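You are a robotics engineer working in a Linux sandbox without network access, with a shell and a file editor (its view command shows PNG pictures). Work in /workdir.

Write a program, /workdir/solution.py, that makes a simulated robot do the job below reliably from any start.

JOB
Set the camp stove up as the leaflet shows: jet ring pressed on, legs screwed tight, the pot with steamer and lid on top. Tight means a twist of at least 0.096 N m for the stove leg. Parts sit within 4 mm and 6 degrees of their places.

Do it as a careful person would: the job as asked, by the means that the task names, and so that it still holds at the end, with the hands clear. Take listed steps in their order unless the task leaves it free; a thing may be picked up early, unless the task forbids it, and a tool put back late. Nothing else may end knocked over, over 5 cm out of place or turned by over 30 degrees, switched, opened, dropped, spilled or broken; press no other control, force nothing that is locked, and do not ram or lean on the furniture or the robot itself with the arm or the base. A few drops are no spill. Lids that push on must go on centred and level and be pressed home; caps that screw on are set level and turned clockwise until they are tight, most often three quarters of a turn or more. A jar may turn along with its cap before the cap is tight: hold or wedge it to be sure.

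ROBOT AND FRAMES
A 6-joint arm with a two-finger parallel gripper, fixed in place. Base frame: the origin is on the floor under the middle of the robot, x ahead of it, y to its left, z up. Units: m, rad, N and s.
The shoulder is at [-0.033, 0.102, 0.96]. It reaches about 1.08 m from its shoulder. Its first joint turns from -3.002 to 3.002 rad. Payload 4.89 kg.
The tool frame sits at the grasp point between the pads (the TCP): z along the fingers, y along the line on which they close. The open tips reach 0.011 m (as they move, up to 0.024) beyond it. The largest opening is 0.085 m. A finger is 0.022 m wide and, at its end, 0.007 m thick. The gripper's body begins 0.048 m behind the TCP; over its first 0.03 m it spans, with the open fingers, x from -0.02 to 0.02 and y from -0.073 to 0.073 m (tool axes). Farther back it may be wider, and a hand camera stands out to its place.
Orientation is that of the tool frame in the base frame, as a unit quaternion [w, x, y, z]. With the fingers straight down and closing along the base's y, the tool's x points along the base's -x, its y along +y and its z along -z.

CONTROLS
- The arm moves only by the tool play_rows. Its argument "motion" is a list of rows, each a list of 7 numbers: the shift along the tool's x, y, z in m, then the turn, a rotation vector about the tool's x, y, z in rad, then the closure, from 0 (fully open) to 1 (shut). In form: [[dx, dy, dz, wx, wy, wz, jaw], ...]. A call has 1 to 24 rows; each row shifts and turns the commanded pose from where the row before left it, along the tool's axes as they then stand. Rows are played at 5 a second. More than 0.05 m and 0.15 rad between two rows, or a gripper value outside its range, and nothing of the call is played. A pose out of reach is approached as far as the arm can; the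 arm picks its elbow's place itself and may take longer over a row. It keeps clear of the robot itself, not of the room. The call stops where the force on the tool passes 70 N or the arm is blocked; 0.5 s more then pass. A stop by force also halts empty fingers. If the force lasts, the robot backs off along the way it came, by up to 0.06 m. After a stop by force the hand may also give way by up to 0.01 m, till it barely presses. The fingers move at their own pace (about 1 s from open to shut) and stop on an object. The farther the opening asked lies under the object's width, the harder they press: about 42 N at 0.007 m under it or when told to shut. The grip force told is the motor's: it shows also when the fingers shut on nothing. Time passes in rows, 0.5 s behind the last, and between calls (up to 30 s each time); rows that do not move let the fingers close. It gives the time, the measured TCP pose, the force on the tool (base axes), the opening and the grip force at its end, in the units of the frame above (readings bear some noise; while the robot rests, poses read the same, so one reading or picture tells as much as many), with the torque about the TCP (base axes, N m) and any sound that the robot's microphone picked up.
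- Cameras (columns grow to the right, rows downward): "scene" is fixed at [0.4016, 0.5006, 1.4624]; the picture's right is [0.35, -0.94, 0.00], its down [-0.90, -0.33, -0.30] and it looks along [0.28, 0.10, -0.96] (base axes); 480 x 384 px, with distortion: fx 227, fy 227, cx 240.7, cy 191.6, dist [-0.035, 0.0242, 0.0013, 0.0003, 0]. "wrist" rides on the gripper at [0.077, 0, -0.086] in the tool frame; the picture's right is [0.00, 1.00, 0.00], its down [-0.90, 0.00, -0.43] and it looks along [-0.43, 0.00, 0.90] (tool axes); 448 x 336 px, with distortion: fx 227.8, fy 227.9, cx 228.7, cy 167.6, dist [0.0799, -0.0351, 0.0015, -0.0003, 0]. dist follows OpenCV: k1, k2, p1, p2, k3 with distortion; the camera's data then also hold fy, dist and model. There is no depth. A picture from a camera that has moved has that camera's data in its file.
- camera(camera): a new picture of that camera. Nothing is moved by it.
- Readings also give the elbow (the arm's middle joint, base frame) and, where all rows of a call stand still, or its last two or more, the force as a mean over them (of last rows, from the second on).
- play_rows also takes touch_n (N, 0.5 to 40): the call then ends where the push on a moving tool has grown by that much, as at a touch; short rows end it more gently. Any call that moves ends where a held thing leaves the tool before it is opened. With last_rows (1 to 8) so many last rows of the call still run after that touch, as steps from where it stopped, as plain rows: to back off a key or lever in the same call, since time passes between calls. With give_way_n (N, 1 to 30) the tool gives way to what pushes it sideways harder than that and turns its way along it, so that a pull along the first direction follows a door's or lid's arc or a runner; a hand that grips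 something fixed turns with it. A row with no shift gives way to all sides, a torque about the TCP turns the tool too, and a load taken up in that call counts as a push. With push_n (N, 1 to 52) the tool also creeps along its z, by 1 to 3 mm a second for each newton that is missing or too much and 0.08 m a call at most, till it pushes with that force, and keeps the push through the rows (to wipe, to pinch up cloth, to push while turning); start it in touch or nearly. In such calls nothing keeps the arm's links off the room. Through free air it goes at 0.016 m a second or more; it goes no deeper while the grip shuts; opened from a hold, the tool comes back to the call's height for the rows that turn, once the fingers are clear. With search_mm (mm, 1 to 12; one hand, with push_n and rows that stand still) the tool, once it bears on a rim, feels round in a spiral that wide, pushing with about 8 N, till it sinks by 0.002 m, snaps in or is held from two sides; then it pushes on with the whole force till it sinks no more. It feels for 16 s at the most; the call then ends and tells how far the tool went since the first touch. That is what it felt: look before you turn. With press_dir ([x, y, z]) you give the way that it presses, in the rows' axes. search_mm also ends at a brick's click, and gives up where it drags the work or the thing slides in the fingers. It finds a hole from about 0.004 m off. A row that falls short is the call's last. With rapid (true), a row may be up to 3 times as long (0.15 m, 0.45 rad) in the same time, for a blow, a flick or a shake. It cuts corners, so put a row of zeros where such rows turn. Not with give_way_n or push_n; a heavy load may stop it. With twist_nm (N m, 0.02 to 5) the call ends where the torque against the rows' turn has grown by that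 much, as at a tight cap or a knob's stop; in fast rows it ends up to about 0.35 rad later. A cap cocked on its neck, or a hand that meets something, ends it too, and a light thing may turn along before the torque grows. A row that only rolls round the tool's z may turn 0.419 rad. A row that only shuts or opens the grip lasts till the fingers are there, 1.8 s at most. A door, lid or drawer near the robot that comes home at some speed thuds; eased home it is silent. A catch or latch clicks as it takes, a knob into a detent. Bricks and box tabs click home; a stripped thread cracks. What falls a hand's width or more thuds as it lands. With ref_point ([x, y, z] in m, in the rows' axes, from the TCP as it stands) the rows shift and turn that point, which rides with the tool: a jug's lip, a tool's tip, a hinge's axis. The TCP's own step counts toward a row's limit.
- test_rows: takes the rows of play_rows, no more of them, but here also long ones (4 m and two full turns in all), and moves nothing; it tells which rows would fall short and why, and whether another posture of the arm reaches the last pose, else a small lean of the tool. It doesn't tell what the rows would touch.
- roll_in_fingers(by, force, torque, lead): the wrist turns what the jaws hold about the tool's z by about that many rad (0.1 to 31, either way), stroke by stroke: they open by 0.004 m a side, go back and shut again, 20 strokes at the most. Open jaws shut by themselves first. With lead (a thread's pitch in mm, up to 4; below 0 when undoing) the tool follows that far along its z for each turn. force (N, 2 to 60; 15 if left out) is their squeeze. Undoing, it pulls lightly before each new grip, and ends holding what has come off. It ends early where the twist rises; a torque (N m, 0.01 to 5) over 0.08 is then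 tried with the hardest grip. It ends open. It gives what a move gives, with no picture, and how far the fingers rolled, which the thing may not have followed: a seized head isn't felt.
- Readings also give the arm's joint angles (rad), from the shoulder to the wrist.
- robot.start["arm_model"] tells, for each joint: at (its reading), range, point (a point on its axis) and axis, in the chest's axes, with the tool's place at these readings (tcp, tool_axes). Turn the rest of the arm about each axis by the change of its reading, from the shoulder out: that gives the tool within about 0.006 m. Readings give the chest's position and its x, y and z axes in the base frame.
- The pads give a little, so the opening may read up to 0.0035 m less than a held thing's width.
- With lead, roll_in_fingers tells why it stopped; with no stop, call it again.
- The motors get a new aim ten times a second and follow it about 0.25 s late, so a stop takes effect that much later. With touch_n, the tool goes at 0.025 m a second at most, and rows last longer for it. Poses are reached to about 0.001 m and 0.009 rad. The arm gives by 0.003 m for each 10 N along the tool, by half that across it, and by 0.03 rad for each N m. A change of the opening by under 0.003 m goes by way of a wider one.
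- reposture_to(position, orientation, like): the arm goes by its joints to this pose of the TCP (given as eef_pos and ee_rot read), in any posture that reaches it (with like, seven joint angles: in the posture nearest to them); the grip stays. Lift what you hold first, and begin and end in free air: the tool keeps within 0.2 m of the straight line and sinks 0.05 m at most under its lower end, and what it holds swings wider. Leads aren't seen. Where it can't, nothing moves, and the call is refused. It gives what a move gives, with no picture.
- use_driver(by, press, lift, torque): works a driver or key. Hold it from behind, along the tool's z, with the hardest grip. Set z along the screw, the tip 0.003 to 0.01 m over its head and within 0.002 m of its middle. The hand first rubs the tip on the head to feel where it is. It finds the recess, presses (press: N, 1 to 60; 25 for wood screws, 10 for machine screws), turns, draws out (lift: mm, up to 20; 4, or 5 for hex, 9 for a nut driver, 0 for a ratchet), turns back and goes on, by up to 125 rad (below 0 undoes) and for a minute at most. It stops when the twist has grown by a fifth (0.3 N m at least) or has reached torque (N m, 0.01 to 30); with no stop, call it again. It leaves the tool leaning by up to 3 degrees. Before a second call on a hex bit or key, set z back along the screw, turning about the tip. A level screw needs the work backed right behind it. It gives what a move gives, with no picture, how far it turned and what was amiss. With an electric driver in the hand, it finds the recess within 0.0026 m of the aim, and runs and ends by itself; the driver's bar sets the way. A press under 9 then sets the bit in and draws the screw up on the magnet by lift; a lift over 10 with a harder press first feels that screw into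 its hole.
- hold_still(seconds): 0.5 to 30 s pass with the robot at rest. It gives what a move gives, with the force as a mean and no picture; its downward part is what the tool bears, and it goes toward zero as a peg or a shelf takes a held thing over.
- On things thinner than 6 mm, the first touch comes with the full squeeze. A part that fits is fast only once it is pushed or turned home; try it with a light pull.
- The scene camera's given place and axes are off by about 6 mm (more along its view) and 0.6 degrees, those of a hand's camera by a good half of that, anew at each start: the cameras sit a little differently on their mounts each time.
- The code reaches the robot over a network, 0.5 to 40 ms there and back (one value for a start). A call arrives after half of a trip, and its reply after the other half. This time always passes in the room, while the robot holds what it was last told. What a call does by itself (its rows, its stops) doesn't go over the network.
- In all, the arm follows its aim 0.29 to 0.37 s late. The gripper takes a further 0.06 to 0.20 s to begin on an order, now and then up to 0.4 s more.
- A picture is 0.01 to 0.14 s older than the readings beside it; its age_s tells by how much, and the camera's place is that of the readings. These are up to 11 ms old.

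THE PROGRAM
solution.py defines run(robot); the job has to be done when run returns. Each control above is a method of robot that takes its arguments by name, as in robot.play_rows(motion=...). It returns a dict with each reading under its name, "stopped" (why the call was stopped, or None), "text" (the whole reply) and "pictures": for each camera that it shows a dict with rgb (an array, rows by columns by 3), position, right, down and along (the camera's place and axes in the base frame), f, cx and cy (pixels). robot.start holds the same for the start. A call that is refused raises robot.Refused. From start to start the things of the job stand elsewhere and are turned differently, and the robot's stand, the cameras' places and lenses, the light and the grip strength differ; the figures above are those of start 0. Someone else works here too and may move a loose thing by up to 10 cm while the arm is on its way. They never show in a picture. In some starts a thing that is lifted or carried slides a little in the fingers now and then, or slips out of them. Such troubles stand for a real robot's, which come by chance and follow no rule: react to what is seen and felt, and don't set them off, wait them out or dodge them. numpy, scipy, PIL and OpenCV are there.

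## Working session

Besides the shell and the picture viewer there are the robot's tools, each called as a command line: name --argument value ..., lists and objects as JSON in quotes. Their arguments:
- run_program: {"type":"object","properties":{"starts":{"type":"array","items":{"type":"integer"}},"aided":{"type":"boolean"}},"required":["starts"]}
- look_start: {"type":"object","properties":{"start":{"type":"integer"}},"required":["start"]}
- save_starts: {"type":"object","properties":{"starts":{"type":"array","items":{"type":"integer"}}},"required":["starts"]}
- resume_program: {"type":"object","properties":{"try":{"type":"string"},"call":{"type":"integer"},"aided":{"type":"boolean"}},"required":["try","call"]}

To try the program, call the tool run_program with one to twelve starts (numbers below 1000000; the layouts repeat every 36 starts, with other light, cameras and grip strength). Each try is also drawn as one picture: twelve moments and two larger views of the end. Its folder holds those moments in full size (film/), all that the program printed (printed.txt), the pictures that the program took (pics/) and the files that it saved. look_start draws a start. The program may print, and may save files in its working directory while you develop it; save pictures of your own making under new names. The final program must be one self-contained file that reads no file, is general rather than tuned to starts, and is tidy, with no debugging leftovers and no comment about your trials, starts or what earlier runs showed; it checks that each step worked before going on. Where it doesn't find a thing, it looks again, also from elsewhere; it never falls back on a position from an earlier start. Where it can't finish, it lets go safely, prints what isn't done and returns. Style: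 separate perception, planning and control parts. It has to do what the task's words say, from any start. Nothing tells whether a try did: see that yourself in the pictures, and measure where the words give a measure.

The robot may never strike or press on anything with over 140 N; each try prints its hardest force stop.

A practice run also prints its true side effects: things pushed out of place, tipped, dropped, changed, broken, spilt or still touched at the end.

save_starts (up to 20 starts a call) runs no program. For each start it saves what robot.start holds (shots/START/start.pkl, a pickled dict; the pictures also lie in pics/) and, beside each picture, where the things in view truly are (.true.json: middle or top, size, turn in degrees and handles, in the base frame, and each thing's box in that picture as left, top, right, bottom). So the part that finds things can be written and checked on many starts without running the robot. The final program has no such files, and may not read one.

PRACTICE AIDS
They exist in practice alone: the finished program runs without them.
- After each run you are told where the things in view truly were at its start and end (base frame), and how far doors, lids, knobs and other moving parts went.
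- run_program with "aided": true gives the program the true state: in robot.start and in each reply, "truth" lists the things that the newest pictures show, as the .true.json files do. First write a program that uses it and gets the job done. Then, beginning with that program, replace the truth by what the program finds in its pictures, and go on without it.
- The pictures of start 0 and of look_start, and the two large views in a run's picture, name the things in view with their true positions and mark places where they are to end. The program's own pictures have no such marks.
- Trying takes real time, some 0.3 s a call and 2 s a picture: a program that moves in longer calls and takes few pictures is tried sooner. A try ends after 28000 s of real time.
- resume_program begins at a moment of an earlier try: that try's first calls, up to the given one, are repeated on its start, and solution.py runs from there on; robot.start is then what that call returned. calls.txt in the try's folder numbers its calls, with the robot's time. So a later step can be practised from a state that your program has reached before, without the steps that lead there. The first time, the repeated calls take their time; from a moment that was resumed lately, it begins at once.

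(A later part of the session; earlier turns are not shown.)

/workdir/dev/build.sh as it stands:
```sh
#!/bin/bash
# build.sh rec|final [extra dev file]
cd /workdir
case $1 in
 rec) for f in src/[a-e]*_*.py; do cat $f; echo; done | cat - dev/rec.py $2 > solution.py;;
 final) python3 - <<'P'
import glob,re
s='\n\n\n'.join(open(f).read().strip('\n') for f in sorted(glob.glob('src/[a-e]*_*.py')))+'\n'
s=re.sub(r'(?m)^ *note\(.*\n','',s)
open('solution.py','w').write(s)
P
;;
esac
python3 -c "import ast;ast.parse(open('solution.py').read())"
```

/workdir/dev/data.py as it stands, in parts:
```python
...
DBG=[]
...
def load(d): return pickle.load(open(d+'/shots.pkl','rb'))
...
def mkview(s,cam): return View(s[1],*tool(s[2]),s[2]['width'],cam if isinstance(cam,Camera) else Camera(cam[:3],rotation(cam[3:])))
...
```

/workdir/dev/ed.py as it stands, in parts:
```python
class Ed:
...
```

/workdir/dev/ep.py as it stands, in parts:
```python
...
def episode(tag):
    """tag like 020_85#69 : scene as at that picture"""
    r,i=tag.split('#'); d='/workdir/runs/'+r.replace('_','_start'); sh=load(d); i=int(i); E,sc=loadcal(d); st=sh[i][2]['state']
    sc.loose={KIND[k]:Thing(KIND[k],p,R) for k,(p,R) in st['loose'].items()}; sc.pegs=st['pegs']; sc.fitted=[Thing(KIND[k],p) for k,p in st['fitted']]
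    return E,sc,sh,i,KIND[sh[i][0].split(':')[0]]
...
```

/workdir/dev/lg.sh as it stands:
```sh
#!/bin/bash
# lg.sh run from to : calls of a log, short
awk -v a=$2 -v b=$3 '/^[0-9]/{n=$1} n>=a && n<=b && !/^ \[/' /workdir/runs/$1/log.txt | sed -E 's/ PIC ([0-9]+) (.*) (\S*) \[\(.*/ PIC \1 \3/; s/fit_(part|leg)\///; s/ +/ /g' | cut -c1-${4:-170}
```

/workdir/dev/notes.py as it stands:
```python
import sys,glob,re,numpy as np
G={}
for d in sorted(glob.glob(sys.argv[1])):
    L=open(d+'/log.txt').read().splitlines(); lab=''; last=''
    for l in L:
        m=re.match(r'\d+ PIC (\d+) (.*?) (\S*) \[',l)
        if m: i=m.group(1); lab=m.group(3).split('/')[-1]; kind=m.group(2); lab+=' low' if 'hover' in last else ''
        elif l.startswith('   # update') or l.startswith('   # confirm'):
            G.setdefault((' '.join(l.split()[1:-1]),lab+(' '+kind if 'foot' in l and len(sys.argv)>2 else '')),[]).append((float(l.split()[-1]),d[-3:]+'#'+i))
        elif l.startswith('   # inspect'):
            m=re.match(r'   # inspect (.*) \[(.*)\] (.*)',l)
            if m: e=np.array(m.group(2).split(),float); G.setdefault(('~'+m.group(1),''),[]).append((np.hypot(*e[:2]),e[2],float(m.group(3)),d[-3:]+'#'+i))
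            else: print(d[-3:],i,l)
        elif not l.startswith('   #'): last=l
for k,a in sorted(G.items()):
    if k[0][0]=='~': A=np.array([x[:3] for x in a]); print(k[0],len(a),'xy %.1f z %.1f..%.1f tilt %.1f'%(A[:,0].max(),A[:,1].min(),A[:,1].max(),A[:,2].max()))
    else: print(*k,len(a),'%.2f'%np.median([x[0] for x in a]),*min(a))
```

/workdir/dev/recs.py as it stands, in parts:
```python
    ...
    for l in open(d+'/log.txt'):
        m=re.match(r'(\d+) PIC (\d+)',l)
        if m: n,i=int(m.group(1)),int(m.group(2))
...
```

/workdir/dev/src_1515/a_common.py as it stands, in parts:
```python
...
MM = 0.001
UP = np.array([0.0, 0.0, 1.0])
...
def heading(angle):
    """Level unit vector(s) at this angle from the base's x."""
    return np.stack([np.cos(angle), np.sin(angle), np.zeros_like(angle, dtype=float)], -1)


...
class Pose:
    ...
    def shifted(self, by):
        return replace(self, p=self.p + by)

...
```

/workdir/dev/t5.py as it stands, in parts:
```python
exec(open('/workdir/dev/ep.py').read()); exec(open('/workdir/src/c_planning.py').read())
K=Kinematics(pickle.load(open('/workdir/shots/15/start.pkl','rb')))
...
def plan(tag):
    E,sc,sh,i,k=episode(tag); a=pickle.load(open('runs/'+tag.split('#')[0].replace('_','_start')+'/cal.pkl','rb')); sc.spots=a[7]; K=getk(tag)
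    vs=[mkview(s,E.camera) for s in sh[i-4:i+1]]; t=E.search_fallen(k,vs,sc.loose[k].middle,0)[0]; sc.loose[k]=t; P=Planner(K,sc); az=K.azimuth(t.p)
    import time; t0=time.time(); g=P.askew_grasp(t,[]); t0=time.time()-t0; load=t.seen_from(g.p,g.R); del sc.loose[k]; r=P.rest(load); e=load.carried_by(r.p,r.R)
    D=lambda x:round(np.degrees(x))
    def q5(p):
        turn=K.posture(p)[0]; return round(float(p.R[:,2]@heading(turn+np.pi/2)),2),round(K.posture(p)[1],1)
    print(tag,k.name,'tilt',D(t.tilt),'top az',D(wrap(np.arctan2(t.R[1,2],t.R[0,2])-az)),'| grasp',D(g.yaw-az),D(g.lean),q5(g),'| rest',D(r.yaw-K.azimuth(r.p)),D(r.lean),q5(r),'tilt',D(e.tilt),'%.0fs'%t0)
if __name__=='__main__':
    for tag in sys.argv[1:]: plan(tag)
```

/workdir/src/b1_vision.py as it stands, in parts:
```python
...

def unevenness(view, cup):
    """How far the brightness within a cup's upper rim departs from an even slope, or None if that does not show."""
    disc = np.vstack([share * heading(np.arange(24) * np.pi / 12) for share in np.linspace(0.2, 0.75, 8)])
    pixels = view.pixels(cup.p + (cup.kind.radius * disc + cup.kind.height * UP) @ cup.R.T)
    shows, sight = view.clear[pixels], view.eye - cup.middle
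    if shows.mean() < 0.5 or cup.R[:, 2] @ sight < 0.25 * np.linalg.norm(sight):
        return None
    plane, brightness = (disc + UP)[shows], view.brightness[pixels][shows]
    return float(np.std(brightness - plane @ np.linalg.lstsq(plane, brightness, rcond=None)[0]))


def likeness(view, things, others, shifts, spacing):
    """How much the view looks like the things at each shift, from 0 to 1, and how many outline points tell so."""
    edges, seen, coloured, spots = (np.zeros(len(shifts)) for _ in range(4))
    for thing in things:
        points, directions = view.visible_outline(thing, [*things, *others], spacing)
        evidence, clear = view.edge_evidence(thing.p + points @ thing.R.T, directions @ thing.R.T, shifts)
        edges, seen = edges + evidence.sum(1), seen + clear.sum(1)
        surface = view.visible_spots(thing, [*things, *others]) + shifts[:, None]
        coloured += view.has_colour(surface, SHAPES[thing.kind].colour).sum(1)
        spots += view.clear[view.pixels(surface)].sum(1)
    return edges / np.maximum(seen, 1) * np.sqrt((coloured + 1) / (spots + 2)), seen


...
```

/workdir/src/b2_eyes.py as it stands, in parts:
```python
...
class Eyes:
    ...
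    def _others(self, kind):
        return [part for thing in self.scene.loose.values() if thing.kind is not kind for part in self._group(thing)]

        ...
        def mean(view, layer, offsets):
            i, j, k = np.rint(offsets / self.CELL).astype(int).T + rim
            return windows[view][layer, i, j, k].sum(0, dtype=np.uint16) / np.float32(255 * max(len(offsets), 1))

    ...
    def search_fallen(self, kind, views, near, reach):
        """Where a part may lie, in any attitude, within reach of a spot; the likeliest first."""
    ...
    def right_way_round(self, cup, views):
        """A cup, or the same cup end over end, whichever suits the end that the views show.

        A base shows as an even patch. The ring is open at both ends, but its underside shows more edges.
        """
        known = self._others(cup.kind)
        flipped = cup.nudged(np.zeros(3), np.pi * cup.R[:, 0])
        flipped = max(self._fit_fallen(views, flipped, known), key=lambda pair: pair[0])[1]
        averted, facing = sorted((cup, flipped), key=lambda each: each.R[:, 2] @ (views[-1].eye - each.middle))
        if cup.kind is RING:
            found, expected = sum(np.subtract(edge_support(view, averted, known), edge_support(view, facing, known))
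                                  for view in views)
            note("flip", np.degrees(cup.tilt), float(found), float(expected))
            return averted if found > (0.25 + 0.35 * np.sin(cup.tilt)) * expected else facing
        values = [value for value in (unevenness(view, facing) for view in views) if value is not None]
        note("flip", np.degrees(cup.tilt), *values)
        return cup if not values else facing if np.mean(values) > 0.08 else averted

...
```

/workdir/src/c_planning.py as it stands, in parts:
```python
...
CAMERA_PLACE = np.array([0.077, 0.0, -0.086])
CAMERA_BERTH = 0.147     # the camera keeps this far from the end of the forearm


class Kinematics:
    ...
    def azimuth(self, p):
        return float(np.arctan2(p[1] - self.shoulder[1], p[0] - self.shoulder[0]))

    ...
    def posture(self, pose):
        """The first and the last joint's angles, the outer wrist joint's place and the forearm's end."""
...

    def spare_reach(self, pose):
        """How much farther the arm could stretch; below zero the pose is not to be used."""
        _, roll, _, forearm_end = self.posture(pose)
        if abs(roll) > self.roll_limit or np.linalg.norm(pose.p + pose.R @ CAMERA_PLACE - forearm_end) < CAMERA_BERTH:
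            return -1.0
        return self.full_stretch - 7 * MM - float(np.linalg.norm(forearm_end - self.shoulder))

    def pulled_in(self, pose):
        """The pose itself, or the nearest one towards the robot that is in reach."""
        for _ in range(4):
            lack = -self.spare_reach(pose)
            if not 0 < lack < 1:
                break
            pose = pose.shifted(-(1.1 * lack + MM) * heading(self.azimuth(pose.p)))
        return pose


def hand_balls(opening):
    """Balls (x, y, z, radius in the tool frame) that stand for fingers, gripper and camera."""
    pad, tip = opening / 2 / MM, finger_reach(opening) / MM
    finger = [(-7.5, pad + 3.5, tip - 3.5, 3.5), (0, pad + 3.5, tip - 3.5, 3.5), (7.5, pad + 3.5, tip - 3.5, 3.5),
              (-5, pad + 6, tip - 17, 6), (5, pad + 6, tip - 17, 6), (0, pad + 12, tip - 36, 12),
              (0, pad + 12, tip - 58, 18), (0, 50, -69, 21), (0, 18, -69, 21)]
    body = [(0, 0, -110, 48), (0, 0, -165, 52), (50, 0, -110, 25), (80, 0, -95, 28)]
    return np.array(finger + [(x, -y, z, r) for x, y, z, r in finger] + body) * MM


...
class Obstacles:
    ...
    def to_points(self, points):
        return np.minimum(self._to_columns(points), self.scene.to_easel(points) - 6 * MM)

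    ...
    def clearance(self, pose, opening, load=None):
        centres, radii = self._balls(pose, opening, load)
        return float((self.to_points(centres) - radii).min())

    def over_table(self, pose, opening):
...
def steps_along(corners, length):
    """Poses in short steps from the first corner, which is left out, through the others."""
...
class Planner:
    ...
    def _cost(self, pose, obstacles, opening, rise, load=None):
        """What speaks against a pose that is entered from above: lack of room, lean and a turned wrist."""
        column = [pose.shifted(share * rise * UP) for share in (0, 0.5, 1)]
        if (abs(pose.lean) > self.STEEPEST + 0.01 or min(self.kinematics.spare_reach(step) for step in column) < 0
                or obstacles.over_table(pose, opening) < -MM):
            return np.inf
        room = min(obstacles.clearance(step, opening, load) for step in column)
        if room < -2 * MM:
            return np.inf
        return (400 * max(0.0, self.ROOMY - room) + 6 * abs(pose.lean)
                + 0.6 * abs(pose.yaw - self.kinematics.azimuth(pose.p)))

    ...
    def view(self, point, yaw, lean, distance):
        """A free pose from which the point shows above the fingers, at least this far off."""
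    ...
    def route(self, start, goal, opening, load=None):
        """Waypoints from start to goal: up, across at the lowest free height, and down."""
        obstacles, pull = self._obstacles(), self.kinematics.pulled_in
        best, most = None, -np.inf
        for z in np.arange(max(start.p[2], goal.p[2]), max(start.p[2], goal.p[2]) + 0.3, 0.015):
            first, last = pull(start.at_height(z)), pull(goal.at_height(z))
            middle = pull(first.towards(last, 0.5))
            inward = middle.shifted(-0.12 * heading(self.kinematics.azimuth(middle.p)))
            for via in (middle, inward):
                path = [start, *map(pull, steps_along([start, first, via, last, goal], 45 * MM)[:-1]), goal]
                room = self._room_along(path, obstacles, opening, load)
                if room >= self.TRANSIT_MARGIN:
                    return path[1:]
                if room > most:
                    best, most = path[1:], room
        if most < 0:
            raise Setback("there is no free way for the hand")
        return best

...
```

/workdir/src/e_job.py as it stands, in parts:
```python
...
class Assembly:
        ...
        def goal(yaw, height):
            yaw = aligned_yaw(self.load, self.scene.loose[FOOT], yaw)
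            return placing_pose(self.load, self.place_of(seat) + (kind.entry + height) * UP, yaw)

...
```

```bash
cd /workdir; grep -E '^(366|367|371|377) ' runs/023_start122/log.txt | cut -c100-700; sed -n '364,372p' runs/023_start122/calls.txt | cut -c1-200; python3 - <<'P'
import pickle
s=pickle.load(open('shots/14/start.pkl','rb')); m=s['arm_model']
for k in('range','at','point','axis'): print(k,m[k])
P
grep -n 'setback' runs/023_start124/log.txt | tail -3; dev/lg.sh 023_start124 443 461 330 | cut -d' ' -f1,4-
```

```text
85.0  {'out of reach, approached as far as the arm can': 'row 10 (row 10: joint 3 at its end (1 is at the shoulder); short by 0.022 m and 0.017 rad)'}
w 85.0  {'out of reach, approached as far as the arm can': 'row 1 (row 1: joint 3 at its end (1 is at the shoulder); short by 0.012 m and 0.0 rad)'}
-0.6, -0.6] T -0.03 w 85.0  {'out of reach, approached as far as the arm can': 'row 1 (row 1: joint 3 at its end (1 is at the shoulder); short by 0.022 m and 0.017 rad)'}
85.0  {'out of reach, approached as far as the arm can': 'row 1 (row 1: joint 3 at its end (1 is at the shoulder); short by 0.031 m and 0.017 rad)'}
364 1035.7 s camera
365 1037.2 s play_rows
366 1060.5 s play_rows
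367 1061.3 s play_rows
368 1062.1 s play_rows
369 1063.0 s play_rows
370 1063.8 s play_rows
371 1064.6 s play_rows
372 1065.5 s play_rows
range [[-2.96706, 2.96706], [-1.65806, 1.95477], [0.0, 0.0], [0.03491, 2.86234], [-1.15192, 4.76475], [-2.96706, 2.96706], [-3.05433, 3.05433]]
at [-0.23667, 0.12566, 0.0, 1.79559, 1.92126, 1.5708, -0.23667]
point [[0.06, 0.0, 0.0], [0.0923, 0.1342, 0.0], [0.0923, 0.1342, 0.0], [0.1134, -0.0057, 0.4216], [0.4713, -0.092, 0.2871], [0.5011, 0.0315, 0.2871], [0.5983, 0.008, 0.1871]]
axis [[0.0, 0.0, 1.0], [0.2344, 0.9721, 0.0], [0.0, 0.0, 0.0], [0.2344, 0.9721, 0.0], [-0.2344, -0.9721, 0.0], [-0.9721, 0.2344, 0.0], [0.0, 0.0, -1.0]]
492:   # setback the pot does not stay upright
521:   # setback the arm did not get where it was sent
528:   # setback the arm did not get where it was sent
443 _inst/put_down 15 {'touch_n': 3} [924.2 322. 781. ] q6 -2.243 F [0.5, 0.1, 0.8] T 0.0 w 78.2 stopped in row 14: the force on the tool changed by as much 
444 _inst/put_down/let_go 1 [923.3 322.2 781.2] q6 -2.243 F [0.6, -0.5, -0.3] T -0.01 w 85.2 
445 _inst/put_down/withdraw 4 [922.7 321.3 872.3] q6 -2.243 F [0.5, -0.1, -1.2] T 0.01 w 85.2 
446 _inst/put_down/withdraw 1 [922.7 321.4 872.4] q6 -2.243 F [0.3, -0.2, -0.2] T 0.02 w 85.2 
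447 _inst/find_fallen/look_at/travel 23 [ 901.7 311.3 1029.6] q6 -1.724 F [-0.7, -0.7, -0.1] T 0.03 w 85.2 {'out of reach, approached as far as the arm can': 'row 9 (row 9: joint 3 at its end (1 is at the shoulder); short by 0.005 m and 0.122 rad)'}
448 _inst/find_fallen/look_at/travel 13 [ 900. 310.2 1029. ] q6 -1.707 F [0.0, -0.3, 0.5] T 0.01 w 85.2 {'out of reach, approached as far as the arm can': 'row 1 (row 1: joint 3 at its end (1 is at the shoulder); short by 0.005 m and 0.122 rad)'}
449 _inst/find_fallen/look_at/travel 13 [ 898.1 309.4 1029.8] q6 -1.688 F [-0.3, -0.2, 0.2] T 0.01 w 85.2 {'out of reach, approached as far as the arm can': 'row 1 (row 1: joint 3 at its end (1 is at the shoulder); short by 0.005 m and 0.122 rad)'}
 the arm did not get where it was sent
450 _inst/recover/free_the_hand 1 [ 898. 309.4 1028.8] q6 -1.688 F [-0.2, -0.7, 0.0] T 0.0 w 85.2 
451 _inst/recover/free_the_hand/raise_hand 1 [ 896.6 308. 1027.8] q6 -1.695 F [1.0, -0.1, -1.0] T -0.01 w 85.2 
452 _inst/recover/free_the_hand 1 [ 896.6 307.9 1027.9] q6 -1.695 F [0.5, 0.8, -0.5] T -0.02 w 85.2 
453 _inst/recover/find_fallen/look_at/travel 18 [ 896.6 307.9 1027.8] q6 -1.695 F [-0.1, -0.1, -0.9] T 0.0 w 85.2 {'out of reach, approached as far as the arm can': 'row 3 (row 3: joint 3 at its end (1 is at the shoulder); short by 0.004 m and 0.122 rad)'}
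454 _inst/recover/find_fallen/look_at/travel 13 [ 894.9 307.6 1028.7] q6 -1.677 F [0.8, -0.1, 0.7] T -0.01 w 85.2 {'out of reach, approached as far as the arm can': 'row 1 (row 1: joint 3 at its end (1 is at the shoulder); short by 0.005 m and 0.122 rad)'}
455 _inst/recover/find_fallen/look_at/travel 13 [ 893.1 306.8 1027.6] q6 -1.66 F [-0.6, 0.3, -0.1] T 0.03 w 85.2 {'out of reach, approached as far as the arm can': 'row 1 (row 1: joint 3 at its end (1 is at the shoulder); short by 0.004 m and 0.122 rad)'}
 the arm did not get where it was sent
456 free_the_hand 1 [ 892.9 306.8 1027.5] q6 -1.658 F [-0.2, 0.4, 0.4] T -0.05 w 85.2 
457 free_the_hand/raise_hand 1 [ 891.9 305.7 1027.5] q6 -1.66 F [-0.1, 0.3, 0.2] T -0.04 w 85.2 
458 free_the_hand 1 [ 891.9 305.7 1027.6] q6 -1.66 F [-0.7, 1.0, -0.1] T -0.01 w 85.2 
459 raise_hand 2 [ 890.5 304.8 1035.5] q6 -1.672 F [1.0, -0.2, -0.6] T -0.01 w 85.2 {'out of reach, approached as far as the arm can': 'row 1 (row 1: joint 3 at its end (1 is at the shoulder); short by 0.009 m and 0.0 rad)'}
460 raise_hand 1 [ 889.7 304.8 1040.4] q6 -1.674 F [0.3, 0.3, -0.2] T 0.01 w 85.2 {'out of reach, approached as far as the arm can': 'row 1 (row 1: joint 3 at its end (1 is at the shoulder); short by 0.029 m and 0.017 rad)'}
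461 raise_hand 1 [ 889.2 304.9 1044.8] q6 -1.67 F [0.4, 0.0, 0.5] T 0.0 w 85.2 {'out of reach, approached as far as the arm can': 'row 1 (row 1: joint 3 at its end (1 is at the shoulder); short by 0.025 m and 0.017 rad)'}
```

```bash
cd /workdir; cat > /tmp/e2.py <<'P'
exec(open('/workdir/dev/ed.py').read())
c=Ed('c_planning.py')
a=c.s.index('    def spare_reach'); b=c.s.index('def hand_balls')
c(c.s[a:b],'''    def spare_reach(self, pose):
        """How much farther the arm could stretch."""
        return self.full_stretch - 7 * MM - float(np.linalg.norm(self.posture(pose)[3] - self.shoulder))

    def reaches(self, pose):
        return self.spare_reach(pose) >= 0 and abs(self.posture(pose)[1]) < self.roll_limit

    def camera_gap(self, pose):
        """The room between the hand camera and the forearm."""
        return float(np.linalg.norm(pose.p + pose.R @ CAMERA_PLACE - self.posture(pose)[3])) - 0.143

    def pulled_in(self, pose):
        """The pose itself, or the nearest one towards the robot that is in reach."""
        for _ in range(4):
            lack = -self.spare_reach(pose)
            if lack <= 0:
                break
            pose = pose.shifted(-(1.1 * lack + MM) * heading(self.azimuth(pose.p)))
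        return pose


''')
c('''CAMERA_BERTH = 0.147     # the camera keeps this far from the end of the forearm
''','')
c('''        return float((self.to_points(centres) - radii).min())
''','''        return min(float((self.to_points(centres) - radii).min()), self.kinematics.camera_gap(pose))
''')
c('''min(self.kinematics.spare_reach(step) for step in column) < 0''','''not all(map(self.kinematics.reaches, column))''')
c('''            for via in (middle, inward):
                path = [start, *map(pull, steps_along([start, first, via, last, goal], 45 * MM)[:-1]), goal]
''','''            upright = [pull(replace(end, lean=0.0)) for end in (first, last)]
            for via in ([middle], [inward], upright)[:2 + (max(abs(start.lean), abs(goal.lean)) > 0.3)]:
                path = [start, *map(pull, steps_along([start, first, *via, last, goal], 45 * MM)[:-1]), goal]
''')
v=Ed('b1_vision.py')
a=v.s.index('def unevenness'); b=v.s.index('def likeness')
v(v.s[a:b],'''def unevenness(view, cup):
    """How much the log brightness varies within a cup's upper rim, or None if that end does not show."""
    disc = np.vstack([share * heading(np.arange(24) * np.pi / 12) for share in np.linspace(0.2, 0.8, 8)])
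    pixels = view.pixels(cup.p + (cup.kind.radius * disc + cup.kind.height * UP) @ cup.R.T)
    shows, sight = view.clear[pixels], view.eye - cup.middle
    if shows.mean() < 0.5 or cup.R[:, 2] @ sight < 0.25 * np.linalg.norm(sight):
        return None
    return float(view.brightness[pixels][shows].std())


''')
e=Ed('b2_eyes.py')
e("found > (0.25 + 0.35 * np.sin(cup.tilt)) * expected","found > 0.38 * expected")
e("np.mean(values) > 0.08","np.mean(values) > 0.15")
P
python3 /tmp/e2.py; cat > dev/t6.py <<'P'
exec(open('/workdir/dev/ep.py').read())
import re
from multiprocessing import Pool
def one(tag):
    E,sc,sh,i,k=episode(tag); vs=[mkview(s,E.camera) for s in sh[i-1:i+1]]; known=E._others(k); t=sc.loose[k]
    if sum('fallen' in s[0] for s in sh[i-6:i+1])<7 or tag<'023':
        b=E.search_fallen(k,[mkview(s,E.camera) for s in sh[i-4:i+1]],t.middle,0)
        if not b: return k.name,0,0
        t=b[0]
    DBG.clear(); r=E.right_way_round(t,vs)
    T=[x['tilt'] for s in sh[i-1:i+1] for x in s[2]['truth'] if NAMES.get(x['name']) is k and 'centre' in x]
    return k.name[:4],round(float(np.mean(DBG[-1][2:] or [0])),2),f"{T[0] if T else '?'}/{np.degrees(r.tilt):.0f}"+('' if tag>'023' else '*')
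if __name__=='__main__':
    tags=[]
    for d in sorted(glob.glob('runs/02[0-3]*')+glob.glob('runs/019*')):
        for l in open(d+'/log.txt'):
            m=re.match(r'(\d+) PIC (\d+)',l)
            if m: i=m.group(2)
            if re.match(r'   # found (pot|burn|steam)',l): tags.append(d[5:].replace('start','')+'#'+i)
    tags=[t for t in tags if os.path.exists('runs/'+t.split('#')[0].replace('_','_start')+'/cal.pkl') and t not in('020_85#87','020_85#92','020_85#97','020_85#102','020_116#167')]
    R=sorted(Pool(2).map(one,tags))
    for k in('burn','pot','stea'): print(k,' '.join(f'{r[1]}:{r[2]}' for r in R if r[0]==k))
P
timeout 570 python3 dev/t6.py
```

```text
burn 0.03:180/180 0.03:?/180* 0.04:180/174 0.04:180/175 0.04:180/176* 0.04:180/177* 0.04:180/180* 0.04:?/180* 0.05:180/176* 0.05:180/180 0.05:90/90 0.05:90/90* 0.05:90/90* 0.05:90/90* 0.05:90/90* 0.06:90/90 0.06:90/90 0.06:90/90 0.06:90/90* 0.08:90/90* 0.38:90/90* 0.42:90/90* 0.43:90/90 0.45:90/90 0.46:0/0* 0.49:90/89 0.49:90/90* 0.5:90/90 0.51:90/90* 0.54:0/0* 0.55:0/0 0.55:0/0 0.55:0/0* 0.6:10/10* 0.61:0/0* 0.62:0/0 0.62:0/0* 0.64:0/0* 0.65:0/0
pot 0.0:90/90* 0.0:90/90* 0.03:180/180 0.03:180/180 0.03:90/90* 0.03:?/180* 0.03:?/180* 0.04:180/180 0.04:180/180* 0.04:90/90 0.04:?/180 0.06:90/90 0.07:180/180* 0.09:90/90 0.24:90/90 0.29:90/90 0.34:90/90 0.41:90/90 0.59:90/90 0.6:0/0 0.63:0/0 0.65:0/0* 0.65:90/90 0.7:0/0 0.7:0/0* 0.7:0/0* 0.71:0/0*
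stea 0.0:80/81* 0.17:?/80* 0.18:?/80* 0.22:80/81* 0.24:80/80 0.25:80/81 0.26:80/81 0.26:?/81* 0.27:0/0* 0.28:80/80 0.28:?/80* 0.31:0/0* 0.31:0/0* 0.32:0/3 0.32:0/3* 0.33:?/0* 0.34:?/0* 0.35:0/0 0.39:80/80* 0.39:80/80*
```

```bash
cd /workdir; sed -i 's/np.mean(values) > 0.15/np.mean(values) > 0.13/' src/b2_eyes.py; dev/build.sh rec
```

```text
(no output)
```

run_program --starts '[126,127,128,129,130,131,132,133,134,135,136,137]' --aided true

```text
start 126: the program ran to its end; ended at 756 s after 329 calls; force stops 0; side effects: none; picture: runs/024_start126/film.png
truly, at the start (base frame, m): stove foot middle [0.589, 0.612, 0.751], turned 165.0 degrees; brass burner middle [0.451, 0.812, 0.758], turned 40.0 degrees; wick tube middle [0.303, 0.596, 0.76], turned 25.0 degrees; wind shield middle [0.436, 0.502, 0.769], turned -147.0 degrees; trivet middle [0.222, 0.7, 0.745], turned -75.0 degrees; enamel pot middle [0.665, 0.46, 0.773], turned -130.0 degrees; steamer basket middle [0.773, 0.427, 0.76], turned 134.0 degrees; pot lid middle [0.648, 0.279, 0.753], turned 96.0 degrees; jet ring middle [0.364, 0.871, 0.75], turned 82.0 degrees; stove leg middle [0.351, 0.736, 0.789], turned -34.0 degrees; stove leg middle [0.391, 0.71, 0.789], turned -34.0 degrees; stove leg middle [0.431, 0.683, 0.789], turned -34.0 degrees; breakfast muesli pack middle [0.744, 0.225, 0.756], turned -47.0 degrees; snack peanut pack middle [0.804, 0.158, 0.752], turned -42.0 degrees
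truly, at the end (base frame, m): stove foot middle [0.586, 0.606, 0.751], turned 165.0 degrees; brass burner middle [0.587, 0.606, 0.77], turned 67.0 degrees; wind shield middle [0.585, 0.605, 0.781], turned -96.0 degrees; trivet middle [0.598, 0.609, 0.827], turned -74.0 degrees; enamel pot middle [0.586, 0.606, 0.865], turned -118.0 degrees; steamer basket middle [0.587, 0.606, 0.892], turned 152.0 degrees; pot lid middle [0.587, 0.605, 0.919], turned 119.0 degrees; jet ring middle [0.587, 0.606, 0.79], turned 61.0 degrees; stove leg middle [0.575, 0.562, 0.796], turned -39.0 degrees; stove leg middle [0.554, 0.637, 0.796], turned -2.0 degrees; leaflet middle [0.67, 0.839, 0.873], turned -47.0 degrees; leg holder middle [0.391, 0.71, 0.748], turned -34.0 degrees
The stove is set up.

start 127: the program ran to its end; ended at 743 s after 327 calls; force stops 0; side effects: none; picture: runs/024_start127/film.png
truly, at the start (base frame, m): stove foot middle [0.594, 0.396, 0.751], turned -44.0 degrees; brass burner middle [0.476, 0.301, 0.758], turned 128.0 degrees; wick tube middle [0.369, 0.479, 0.76], turned -45.0 degrees; wind shield middle [0.577, 0.178, 0.769], turned -116.0 degrees; trivet middle [0.23, 0.532, 0.745], turned 53.0 degrees; enamel pot middle [0.725, 0.344, 0.773], turned 129.0 degrees; steamer basket middle [0.88, 0.298, 0.76], turned -5.0 degrees; pot lid middle [0.791, 0.21, 0.753], turned 148.0 degrees; jet ring middle [0.424, 0.52, 0.75], turned 148.0 degrees; stove leg middle [0.532, 0.622, 0.789], turned -55.0 degrees; stove leg middle [0.559, 0.583, 0.789], turned -55.0 degrees; stove leg middle [0.587, 0.544, 0.789], turned -55.0 degrees; leg holder middle [0.559, 0.583, 0.748], turned -55.0 degrees
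truly, at the end (base frame, m): stove foot middle [0.594, 0.397, 0.751], turned -45.0 degrees; wind shield middle [0.593, 0.398, 0.781], turned -120.0 degrees; trivet middle [0.583, 0.401, 0.827], turned 75.0 degrees; enamel pot middle [0.596, 0.397, 0.865], turned 138.0 degrees; steamer basket middle [0.596, 0.396, 0.892], turned 12.0 degrees; pot lid middle [0.596, 0.395, 0.919], turned 168.0 degrees; jet ring middle [0.594, 0.397, 0.79], turned 128.0 degrees; stove leg middle [0.55, 0.409, 0.796], turned -98.0 degrees; stove leg middle [0.605, 0.354, 0.796], turned -42.0 degrees; leaflet middle [0.772, 0.615, 0.873], turned -45.0 degrees; leg holder middle [0.559, 0.583, 0.748], turned -55.0 degrees
The stove is set up.

start 128: the program ran to its end; ended at 781 s after 347 calls; force stops 0; side effects: none; picture: runs/024_start128/film.png
truly, at the start (base frame, m): stove foot middle [0.636, 0.424, 0.751], turned -45.0 degrees; brass burner middle [0.749, 0.496, 0.758], turned 177.0 degrees; wick tube middle [0.515, 0.696, 0.76], turned 17.0 degrees; wind shield middle [0.593, 0.234, 0.769], turned 70.0 degrees; trivet middle [0.428, 0.488, 0.745], turned -76.0 degrees; enamel pot middle [0.805, 0.35, 0.773], turned 85.0 degrees; steamer basket middle [0.872, 0.211, 0.76], turned -139.0 degrees; pot lid middle [0.736, 0.16, 0.753], turned 98.0 degrees; jet ring middle [0.522, 0.352, 0.75], turned 65.0 degrees; stove leg middle [0.542, 0.616, 0.789], turned -65.0 degrees; stove leg middle [0.562, 0.573, 0.789], turned -65.0 degrees; stove leg middle [0.583, 0.53, 0.789], turned -65.0 degrees; leg holder middle [0.562, 0.573, 0.748], turned -65.0 degrees
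truly, at the end (base frame, m): stove foot middle [0.636, 0.424, 0.751], turned -45.0 degrees; brass burner middle [0.636, 0.424, 0.77], turned 132.0 degrees; wind shield middle [0.636, 0.423, 0.781], turned 58.0 degrees; trivet middle [0.644, 0.432, 0.827], turned -46.0 degrees; enamel pot middle [0.637, 0.425, 0.865], turned 96.0 degrees; steamer basket middle [0.636, 0.423, 0.892], turned -117.0 degrees; pot lid middle [0.637, 0.423, 0.919], turned 117.0 degrees; jet ring middle [0.636, 0.424, 0.79], turned 64.0 degrees; stove leg middle [0.593, 0.436, 0.796], turned -122.0 degrees; stove leg middle [0.647, 0.38, 0.796], turned -36.0 degrees; stove leg middle [0.668, 0.455, 0.796], turned -88.0 degrees; leg holder middle [0.562, 0.573, 0.748], turned -65.0 degrees; leaflet middle [0.863, 0.598, 0.873], turned -45.0 degrees
Setback: the wind shield is not in the fingers as it should be.
The stove is set up.

start 129: the program ran to its end; ended at 748 s after 326 calls; force stops 0; side effects: none; picture: runs/024_start129/film.png
truly, at the start (base frame, m): stove foot middle [0.74, 0.491, 0.751], turned -147.0 degrees; brass burner middle [0.631, 0.816, 0.758], turned 175.0 degrees; wick tube middle [0.486, 0.406, 0.76], turned 156.0 degrees; wind shield middle [0.681, 0.288, 0.769], turned -163.0 degrees; trivet middle [0.424, 0.647, 0.745], turned 4.0 degrees; enamel pot middle [0.873, 0.387, 0.773], turned -132.0 degrees; steamer basket middle [0.963, 0.309, 0.76], turned -77.0 degrees; pot lid middle [0.829, 0.216, 0.753], turned 71.0 degrees; jet ring middle [0.544, 0.589, 0.75], turned -69.0 degrees; stove leg middle [0.612, 0.687, 0.789], turned -35.0 degrees; stove leg middle [0.651, 0.659, 0.789], turned -35.0 degrees; stove leg middle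 [0.69, 0.631, 0.789], turned -35.0 degrees
truly, at the end (base frame, m): stove foot middle [0.741, 0.49, 0.751], turned -149.0 degrees; wind shield middle [0.741, 0.492, 0.781], turned -157.0 degrees; trivet middle [0.747, 0.5, 0.827], turned -29.0 degrees; enamel pot middle [0.741, 0.491, 0.865], turned -122.0 degrees; steamer basket middle [0.742, 0.492, 0.892], turned -69.0 degrees; pot lid middle [0.742, 0.491, 0.919], turned 91.0 degrees; jet ring middle [0.742, 0.491, 0.79], turned -86.0 degrees; stove leg middle [0.763, 0.53, 0.796], turned -7.0 degrees; stove leg middle [0.765, 0.452, 0.796], turned -98.0 degrees; stove leg middle [0.696, 0.49, 0.796], turned -57.0 degrees; leaflet middle [0.926, 0.614, 0.873], turned -44.0 degrees; leg holder middle [0.651, 0.659, 0.748], turned -35.0 degrees
The stove is set up.

start 130: the program ran to its end; ended at 930 s after 401 calls; force stops 0; side effects: none; picture: runs/024_start130/film.png
truly, at the start (base frame, m): stove foot middle [0.636, 0.636, 0.751], turned -45.0 degrees; brass burner middle [0.495, 0.561, 0.758], turned -28.0 degrees; wick tube middle [0.316, 0.764, 0.76], turned 123.0 degrees; wind shield middle [0.654, 0.433, 0.769], turned -143.0 degrees; trivet middle [0.531, 0.854, 0.745], turned 38.0 degrees; enamel pot middle [0.763, 0.571, 0.773], turned -21.0 degrees; steamer basket middle [0.827, 0.451, 0.76], turned -111.0 degrees; pot lid middle [0.758, 0.331, 0.753], turned -82.0 degrees; jet ring middle [0.625, 0.809, 0.75], turned -51.0 degrees; stove leg middle [0.439, 0.737, 0.789], turned -17.0 degrees; stove leg middle [0.485, 0.723, 0.789], turned -17.0 degrees; stove leg middle [0.531, 0.709, 0.789], turned -17.0 degrees
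truly, at the end (base frame, m): stove foot middle [0.628, 0.621, 0.751], turned -47.0 degrees; wind shield middle [0.626, 0.621, 0.781], turned -166.0 degrees; trivet middle [0.616, 0.625, 0.827], turned 73.0 degrees; enamel pot middle [0.628, 0.621, 0.865], turned -13.0 degrees; steamer basket middle [0.627, 0.62, 0.892], turned -94.0 degrees; pot lid middle [0.627, 0.621, 0.919], turned -57.0 degrees; jet ring middle [0.628, 0.622, 0.79], turned -14.0 degrees; stove leg middle [0.585, 0.634, 0.796], turned -59.0 degrees; stove leg middle [0.638, 0.577, 0.796], turned 29.0 degrees; leg holder middle [0.485, 0.723, 0.748], turned -17.0 degrees; leaflet middle [0.821, 0.851, 0.873], turned -44.0 degrees
Setback: a move was stopped (stopped in row 9: the held thing left the tool; the commanded pose is now the measured one).
Setback: a move was stopped (stopped in row 2: the held thing left the tool; the commanded pose is now the measured one).
The stove is set up.

start 131: the program ran to its end; ended at 777 s after 348 calls; force stops 0; side effects: none; picture: runs/024_start131/film.png
truly, at the start (base frame, m): stove foot middle [0.582, 0.572, 0.751], turned -149.0 degrees; brass burner middle [0.315, 0.594, 0.758], turned 25.0 degrees; wick tube middle [0.228, 0.607, 0.76], turned -42.0 degrees; wind shield middle [0.504, 0.382, 0.769], turned -63.0 degrees; trivet middle [0.354, 0.828, 0.745], turned 74.0 degrees; enamel pot middle [0.358, 0.463, 0.773], turned -177.0 degrees; steamer basket middle [0.69, 0.433, 0.76], turned 129.0 degrees; pot lid middle [0.655, 0.32, 0.753], turned -46.0 degrees; jet ring middle [0.442, 0.653, 0.75], turned -129.0 degrees; stove leg middle [0.447, 0.779, 0.789], turned -44.0 degrees; stove leg middle [0.481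, 0.746, 0.789], turned -44.0 degrees; stove leg middle [0.516, 0.713, 0.789], turned -44.0 degrees
truly, at the end (base frame, m): stove foot middle [0.581, 0.572, 0.751], turned -148.0 degrees; wind shield middle [0.581, 0.572, 0.781], turned -69.0 degrees; trivet middle [0.571, 0.571, 0.827], turned 92.0 degrees; enamel pot middle [0.584, 0.573, 0.865], turned 172.0 degrees; steamer basket middle [0.584, 0.572, 0.892], turned 143.0 degrees; pot lid middle [0.585, 0.571, 0.919], turned -27.0 degrees; jet ring middle [0.581, 0.572, 0.79], turned -140.0 degrees; stove leg middle [0.536, 0.57, 0.796], turned -101.0 degrees; stove leg middle [0.605, 0.534, 0.796], turned -12.0 degrees; stove leg middle [0.602, 0.612, 0.796], turned -82.0 degrees; leaflet middle [0.711, 0.735, 0.873], turned -48.0 degrees; leg holder middle [0.481, 0.746, 0.748], turned -44.0 degrees
The stove is set up.

start 132: the program ran to its end; ended at 808 s after 334 calls; force stops 0; side effects: none; picture: runs/024_start132/film.png
truly, at the start (base frame, m): stove foot middle [0.545, 0.616, 0.751], turned -52.0 degrees; brass burner middle [0.21, 0.686, 0.758], turned -69.0 degrees; wick tube middle [0.291, 0.56, 0.76], turned -34.0 degrees; wind shield middle [0.487, 0.43, 0.769], turned -133.0 degrees; trivet middle [0.365, 0.673, 0.745], turned -18.0 degrees; enamel pot middle [0.688, 0.565, 0.773], turned -139.0 degrees; steamer basket middle [0.778, 0.437, 0.76], turned 100.0 degrees; pot lid middle [0.624, 0.371, 0.753], turned 117.0 degrees; jet ring middle [0.375, 0.526, 0.75], turned 40.0 degrees; stove leg middle [0.407, 0.803, 0.789], turned -33.0 degrees; stove leg middle [0.447, 0.777, 0.789], turned -33.0 degrees; stove leg middle [0.488, 0.751, 0.789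], turned -33.0 degrees
truly, at the end (base frame, m): stove foot middle [0.546, 0.615, 0.751], turned -52.0 degrees; brass burner middle [0.547, 0.615, 0.77], turned -48.0 degrees; wind shield middle [0.546, 0.613, 0.781], turned -170.0 degrees; trivet middle [0.555, 0.622, 0.827], turned -52.0 degrees; enamel pot middle [0.545, 0.615, 0.865], turned -129.0 degrees; steamer basket middle [0.544, 0.616, 0.892], turned 120.0 degrees; pot lid middle [0.544, 0.616, 0.919], turned 135.0 degrees; jet ring middle [0.547, 0.615, 0.79], turned 33.0 degrees; stove leg middle [0.552, 0.57, 0.796], turned -8.0 degrees; stove leg middle [0.504, 0.631, 0.796], turned -130.0 degrees; leaflet middle [0.727, 0.798, 0.873], turned -45.0 degrees; leg holder middle [0.447, 0.777, 0.748], turned -33.0 degrees
The stove is set up.

start 133: the program ran to its end; ended at 785 s after 348 calls; force stops 0; side effects: none; picture: runs/024_start133/film.png
truly, at the start (base frame, m): stove foot middle [0.709, 0.562, 0.751], turned -56.0 degrees; brass burner middle [0.553, 0.431, 0.758], turned -165.0 degrees; wick tube middle [0.454, 0.523, 0.76], turned -45.0 degrees; wind shield middle [0.651, 0.301, 0.769], turned 67.0 degrees; trivet middle [0.541, 0.869, 0.745], turned -5.0 degrees; enamel pot middle [0.845, 0.427, 0.773], turned -138.0 degrees; steamer basket middle [0.974, 0.389, 0.76], turned -115.0 degrees; pot lid middle [0.795, 0.216, 0.753], turned -72.0 degrees; jet ring middle [0.445, 0.652, 0.75], turned -24.0 degrees; stove leg middle [0.542, 0.696, 0.789], turned -49.0 degrees; stove leg middle [0.574, 0.66, 0.789], turned -49.0 degrees; stove leg middle [0.606, 0.624, 0.789], turned -49.0 degrees
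truly, at the end (base frame, m): stove foot middle [0.699, 0.552, 0.751], turned -58.0 degrees; wind shield middle [0.699, 0.551, 0.781], turned 41.0 degrees; trivet middle [0.708, 0.558, 0.827], turned -57.0 degrees; enamel pot middle [0.698, 0.551, 0.865], turned -126.0 degrees; steamer basket middle [0.699, 0.551, 0.892], turned -102.0 degrees; pot lid middle [0.699, 0.551, 0.919], turned -29.0 degrees; jet ring middle [0.699, 0.552, 0.79], turned -45.0 degrees; stove leg middle [0.7, 0.507, 0.796], turned -36.0 degrees; stove leg middle [0.659, 0.573, 0.796], turned -147.0 degrees; leaflet middle [0.832, 0.721, 0.873], turned -46.0 degrees; leg holder middle [0.574, 0.66, 0.748], turned -49.0 degrees
Setback: a move was stopped (stopped in row 10: the held thing left the tool; the commanded pose is now the measured one).
The stove is set up.

start 134: the program ran to its end; ended at 726 s after 317 calls; force stops 0; side effects: none; picture: runs/024_start134/film.png
truly, at the start (base frame, m): stove foot middle [0.581, 0.491, 0.751], turned -52.0 degrees; brass burner middle [0.408, 0.612, 0.758], turned -39.0 degrees; wick tube middle [0.488, 0.76, 0.76], turned 118.0 degrees; wind shield middle [0.619, 0.303, 0.769], turned -39.0 degrees; trivet middle [0.24, 0.607, 0.745], turned 10.0 degrees; enamel pot middle [0.741, 0.405, 0.773], turned -112.0 degrees; steamer basket middle [0.473, 0.367, 0.76], turned 38.0 degrees; pot lid middle [0.672, 0.153, 0.753], turned -40.0 degrees; jet ring middle [0.371, 0.494, 0.75], turned 54.0 degrees; stove leg middle [0.44, 0.702, 0.789], turned -47.0 degrees; stove leg middle [0.473, 0.667, 0.789], turned -47.0 degrees; stove leg middle [0.505, 0.632, 0.789], turned -47.0 degrees
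truly, at the end (base frame, m): stove foot middle [0.58, 0.489, 0.751], turned -53.0 degrees; brass burner middle [0.58, 0.49, 0.77], turned -57.0 degrees; wind shield middle [0.581, 0.489, 0.781], turned -60.0 degrees; trivet middle [0.589, 0.497, 0.827], turned -53.0 degrees; enamel pot middle [0.581, 0.49, 0.865], turned -100.0 degrees; steamer basket middle [0.581, 0.489, 0.892], turned 40.0 degrees; pot lid middle [0.581, 0.488, 0.919], turned -11.0 degrees; jet ring middle [0.58, 0.49, 0.79], turned 39.0 degrees; stove leg middle [0.586, 0.445, 0.796], turned -23.0 degrees; stove leg middle [0.539, 0.507, 0.796], turned -150.0 degrees; leaflet middle [0.759, 0.672, 0.873], turned -44.0 degrees; leg holder middle [0.473, 0.667, 0.748], turned -47.0 degrees
The stove is set up.

start 135: the program ran to its end; ended at 770 s after 351 calls; force stops 0; side effects: none; picture: runs/024_start135/film.png
truly, at the start (base frame, m): stove foot middle [0.508, 0.377, 0.751], turned -151.0 degrees; brass burner middle [0.689, 0.53, 0.758], turned -78.0 degrees; wick tube middle [0.293, 0.529, 0.76], turned -138.0 degrees; wind shield middle [0.617, 0.246, 0.769], turned -54.0 degrees; trivet middle [0.38, 0.648, 0.745], turned -53.0 degrees; enamel pot middle [0.734, 0.387, 0.773], turned 52.0 degrees; steamer basket middle [0.815, 0.295, 0.76], turned 149.0 degrees; pot lid middle [0.744, 0.18, 0.753], turned -134.0 degrees; jet ring middle [0.454, 0.516, 0.75], turned -44.0 degrees; stove leg middle [0.514, 0.708, 0.789], turned -47.0 degrees; stove leg middle [0.547, 0.673, 0.789], turned -47.0 degrees; stove leg middle [0.58, 0.638, 0.789], turned -47.0 degrees; breakfast muesli pack middle [0.815, 0.084, 0.756], turned -47.0 degrees; snack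 peanut pack middle [0.875, 0.017, 0.752], turned -42.0 degrees; trail meal pack middle [0.927, 0.193, 0.753], turned -43.0 degrees
truly, at the end (base frame, m): stove foot middle [0.508, 0.377, 0.751], turned -151.0 degrees; brass burner middle [0.508, 0.376, 0.77], turned -56.0 degrees; wind shield middle [0.509, 0.378, 0.781], turned -49.0 degrees; trivet middle [0.515, 0.386, 0.827], turned -32.0 degrees; enamel pot middle [0.509, 0.377, 0.865], turned 62.0 degrees; steamer basket middle [0.51, 0.377, 0.892], turned 167.0 degrees; pot lid middle [0.51, 0.377, 0.919], turned -109.0 degrees; jet ring middle [0.508, 0.376, 0.79], turned -58.0 degrees; stove leg middle [0.463, 0.378, 0.796], turned -91.0 degrees; stove leg middle [0.53, 0.337, 0.796], turned -16.0 degrees; stove leg middle [0.532, 0.415, 0.796], turned -86.0 degrees; leg holder middle [0.547, 0.673, 0.748], turned -47.0 degrees
Setback: a move was stopped (stopped in row 8: the held thing left the tool; the commanded pose is now the measured one).
The stove is set up.

start 136: the program ran to its end; ended at 884 s after 392 calls; force stops 0; side effects: none; picture: runs/024_start136/film.png
truly, at the start (base frame, m): stove foot middle [0.679, 0.509, 0.751], turned 52.0 degrees; brass burner middle [0.535, 0.559, 0.758], turned -42.0 degrees; wick tube middle [0.589, 0.431, 0.76], turned 71.0 degrees; wind shield middle [0.629, 0.294, 0.769], turned -44.0 degrees; trivet middle [0.381, 0.614, 0.745], turned 177.0 degrees; enamel pot middle [0.837, 0.431, 0.773], turned 54.0 degrees; steamer basket middle [0.94, 0.389, 0.76], turned -135.0 degrees; pot lid middle [0.812, 0.276, 0.753], turned 149.0 degrees; jet ring middle [0.462, 0.733, 0.75], turned 127.0 degrees; stove leg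 middle [0.573, 0.729, 0.789], turned -39.0 degrees; stove leg middle [0.61, 0.698, 0.789], turned -39.0 degrees; stove leg middle [0.647, 0.668, 0.789], turned -39.0 degrees
truly, at the end (base frame, m): stove foot middle [0.677, 0.501, 0.751], turned 50.0 degrees; wind shield middle [0.677, 0.5, 0.781], turned 51.0 degrees; trivet middle [0.675, 0.49, 0.827], turned 170.0 degrees; enamel pot middle [0.677, 0.501, 0.865], turned 70.0 degrees; steamer basket middle [0.676, 0.501, 0.892], turned -120.0 degrees; pot lid middle [0.677, 0.502, 0.919], turned 165.0 degrees; jet ring middle [0.678, 0.501, 0.79], turned 103.0 degrees; stove leg middle [0.669, 0.457, 0.796], turned -24.0 degrees; stove leg middle [0.642, 0.53, 0.796], turned -107.0 degrees; leaflet middle [0.819, 0.705, 0.873], turned -48.0 degrees; leg holder middle [0.61, 0.699, 0.748], turned -39.0 degrees
Setback: a move was stopped (stopped in row 3: the held thing left the tool; the commanded pose is now the measured one).
Setback: a move was stopped (stopped in row 7: the held thing left the tool; the commanded pose is now the measured one).
Setback: a move was stopped (stopped in row 2: the held thing left the tool; the commanded pose is now the measured one).
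The stove is set up.

start 137: the program ran to its end; ended at 737 s after 318 calls; force stops 0; side effects: none; picture: runs/024_start137/film.png
truly, at the start (base frame, m): stove foot middle [0.636, 0.411, 0.751], turned -44.0 degrees; brass burner middle [0.422, 0.417, 0.758], turned -105.0 degrees; wick tube middle [0.718, 0.496, 0.76], turned -127.0 degrees; wind shield middle [0.696, 0.17, 0.769], turned 38.0 degrees; trivet middle [0.38, 0.571, 0.745], turned -39.0 degrees; enamel pot middle [0.76, 0.338, 0.773], turned 160.0 degrees; steamer basket middle [0.89, 0.255, 0.76], turned -21.0 degrees; pot lid middle [0.579, 0.281, 0.753], turned -53.0 degrees; jet ring middle [0.609, 0.763, 0.75], turned 137.0 degrees; stove leg middle [0.536, 0.616, 0.789], turned -44.0 degrees; stove leg middle [0.57, 0.582, 0.789], turned -44.0 degrees; stove leg middle [0.605, 0.549, 0.789], turned -44.0 degrees
truly, at the end (base frame, m): stove foot middle [0.636, 0.411, 0.751], turned -45.0 degrees; brass burner middle [0.636, 0.411, 0.77], turned -104.0 degrees; wind shield middle [0.637, 0.411, 0.781], turned 40.0 degrees; trivet middle [0.645, 0.42, 0.827], turned -45.0 degrees; enamel pot middle [0.637, 0.412, 0.865], turned 169.0 degrees; steamer basket middle [0.637, 0.412, 0.892], turned -3.0 degrees; pot lid middle [0.638, 0.412, 0.919], turned -45.0 degrees; jet ring middle [0.636, 0.411, 0.79], turned 163.0 degrees; stove leg middle [0.593, 0.422, 0.796], turned -103.0 degrees; stove leg middle [0.648, 0.367, 0.796], turned -31.0 degrees; stove leg middle [0.668, 0.443, 0.796], turned -98.0 degrees; leaflet middle [0.847, 0.605, 0.873], turned -42.0 degrees; leg holder middle [0.57, 0.582, 0.748], turned -44.0 degrees
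The stove is set up.
```

```bash
cd /workdir; python3 dev/recs.py 'runs/024*' | grep -v '^$' | grep -B1 SB | grep -v '^--' | cut -c1-400; python3 dev/notes.py 'runs/024*'
```

```text
024_start128
SB 212 the wind shield is not in the fingers as it sho; [228 #47 wind sh 0/0] 
024_start130
SB 249 a move was stopped (stopped in row 9: the held; [272 #52 trivet 0/0] SB 347 a move was stopped (stopped in row 2: the held; [369 #74 lid 0/0] 
024_start133
SB 301 a move was stopped (stopped in row 10: the held; [322 #67 lid 0/0] 
024_start135
SB 26 a move was stopped (stopped in row 8: the held; [46 #16 burner 0/0] 
024_start136
SB 163 a move was stopped (stopped in row 3: the held; [183 #41 leg 0/0 z0.745] SB 226 a move was stopped (stopped in row 7: the held; [246 #53 wind sh 0/0] SB 300 a move was stopped (stopped in row 2: the held; [320 #70 pot 0/0] 
confirm burner inspect 12 0.52 0.46 132#20
confirm burner line_up 24 0.56 0.5 126#14
confirm jet ring inspect 12 0.61 0.59 129#24
confirm jet ring line_up 24 0.51 0.47 133#23
confirm leg inspect 36 0.35 0.2 129#39
confirm leg line_up 72 0.39 0.24 131#38
confirm lid inspect 12 0.68 0.66 131#72
confirm lid line_up 24 0.64 0.58 133#70
confirm pot inspect 12 0.62 0.59 134#54
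confirm pot line_up 24 0.59 0.54 134#53
confirm steamer inspect 12 0.54 0.46 133#60
confirm steamer line_up 24 0.46 0.42 126#59
confirm trivet inspect 12 0.34 0.29 127#49
confirm trivet line_up 24 0.39 0.36 126#49
confirm wick tube inspect 12 0.57 0.49 137#19
confirm wick tube line_up 24 0.53 0.48 137#18
confirm wind shield inspect 12 0.51 0.46 137#44
confirm wind shield line_up 29 0.45 0.18 128#42
update burner drift 13 0.52 0.48 137#11
update burner drift low 14 0.52 0.06 126#10
update jet ring drift 12 0.59 0.55 137#21
update jet ring drift low 12 0.61 0.58 137#20
update leg drift 1 0.34 0.34 136#43
update leg drift low 1 0.34 0.34 136#42
update leg holder drift 36 0.50 0.42 132#32
update leg holder drift low 36 0.46 0.4 132#31
update lid drift 14 0.69 0.65 130#78
update lid drift low 15 0.71 0.06 130#75
update pot drift 13 0.65 0.61 130#59
update pot drift low 13 0.64 0.58 130#58
update steamer drift 13 0.44 0.04 129#56
update steamer drift low 14 0.45 0.03 129#57
update stove foot inspect 132 0.43 0.32 134#54
update stove foot line_up 134 0.44 0.32 134#62
update stove foot look_at 2 0.48 0.46 130#25
update trivet drift 14 0.40 0.04 131#50
update trivet drift low 15 0.40 0.04 131#51
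update wick tube drift 12 0.55 0.5 127#16
update wick tube drift low 12 0.58 0.54 127#15
update wind shield drift 14 0.52 0.43 126#43
update wind shield drift low 14 0.52 0.47 130#41
~burner 12 xy 1.0 z -1.0..-0.0 tilt 0.4
~jet ring 12 xy 0.8 z -0.5..0.5 tilt 0.4
~leg 36 xy 0.4 z -2.4..1.1 tilt 0.1
~lid 12 xy 1.5 z -0.8..0.7 tilt 0.3
~pot 12 xy 1.6 z -0.3..1.0 tilt 0.3
~steamer 12 xy 1.3 z -0.8..0.7 tilt 0.7
~trivet 12 xy 1.7 z -1.0..-0.1 tilt 0.5
~wick tube 12 xy 1.2 z -0.3..0.9 tilt 0.5
~wind shield 12 xy 1.7 z -0.5..1.1 tilt 0.5
```

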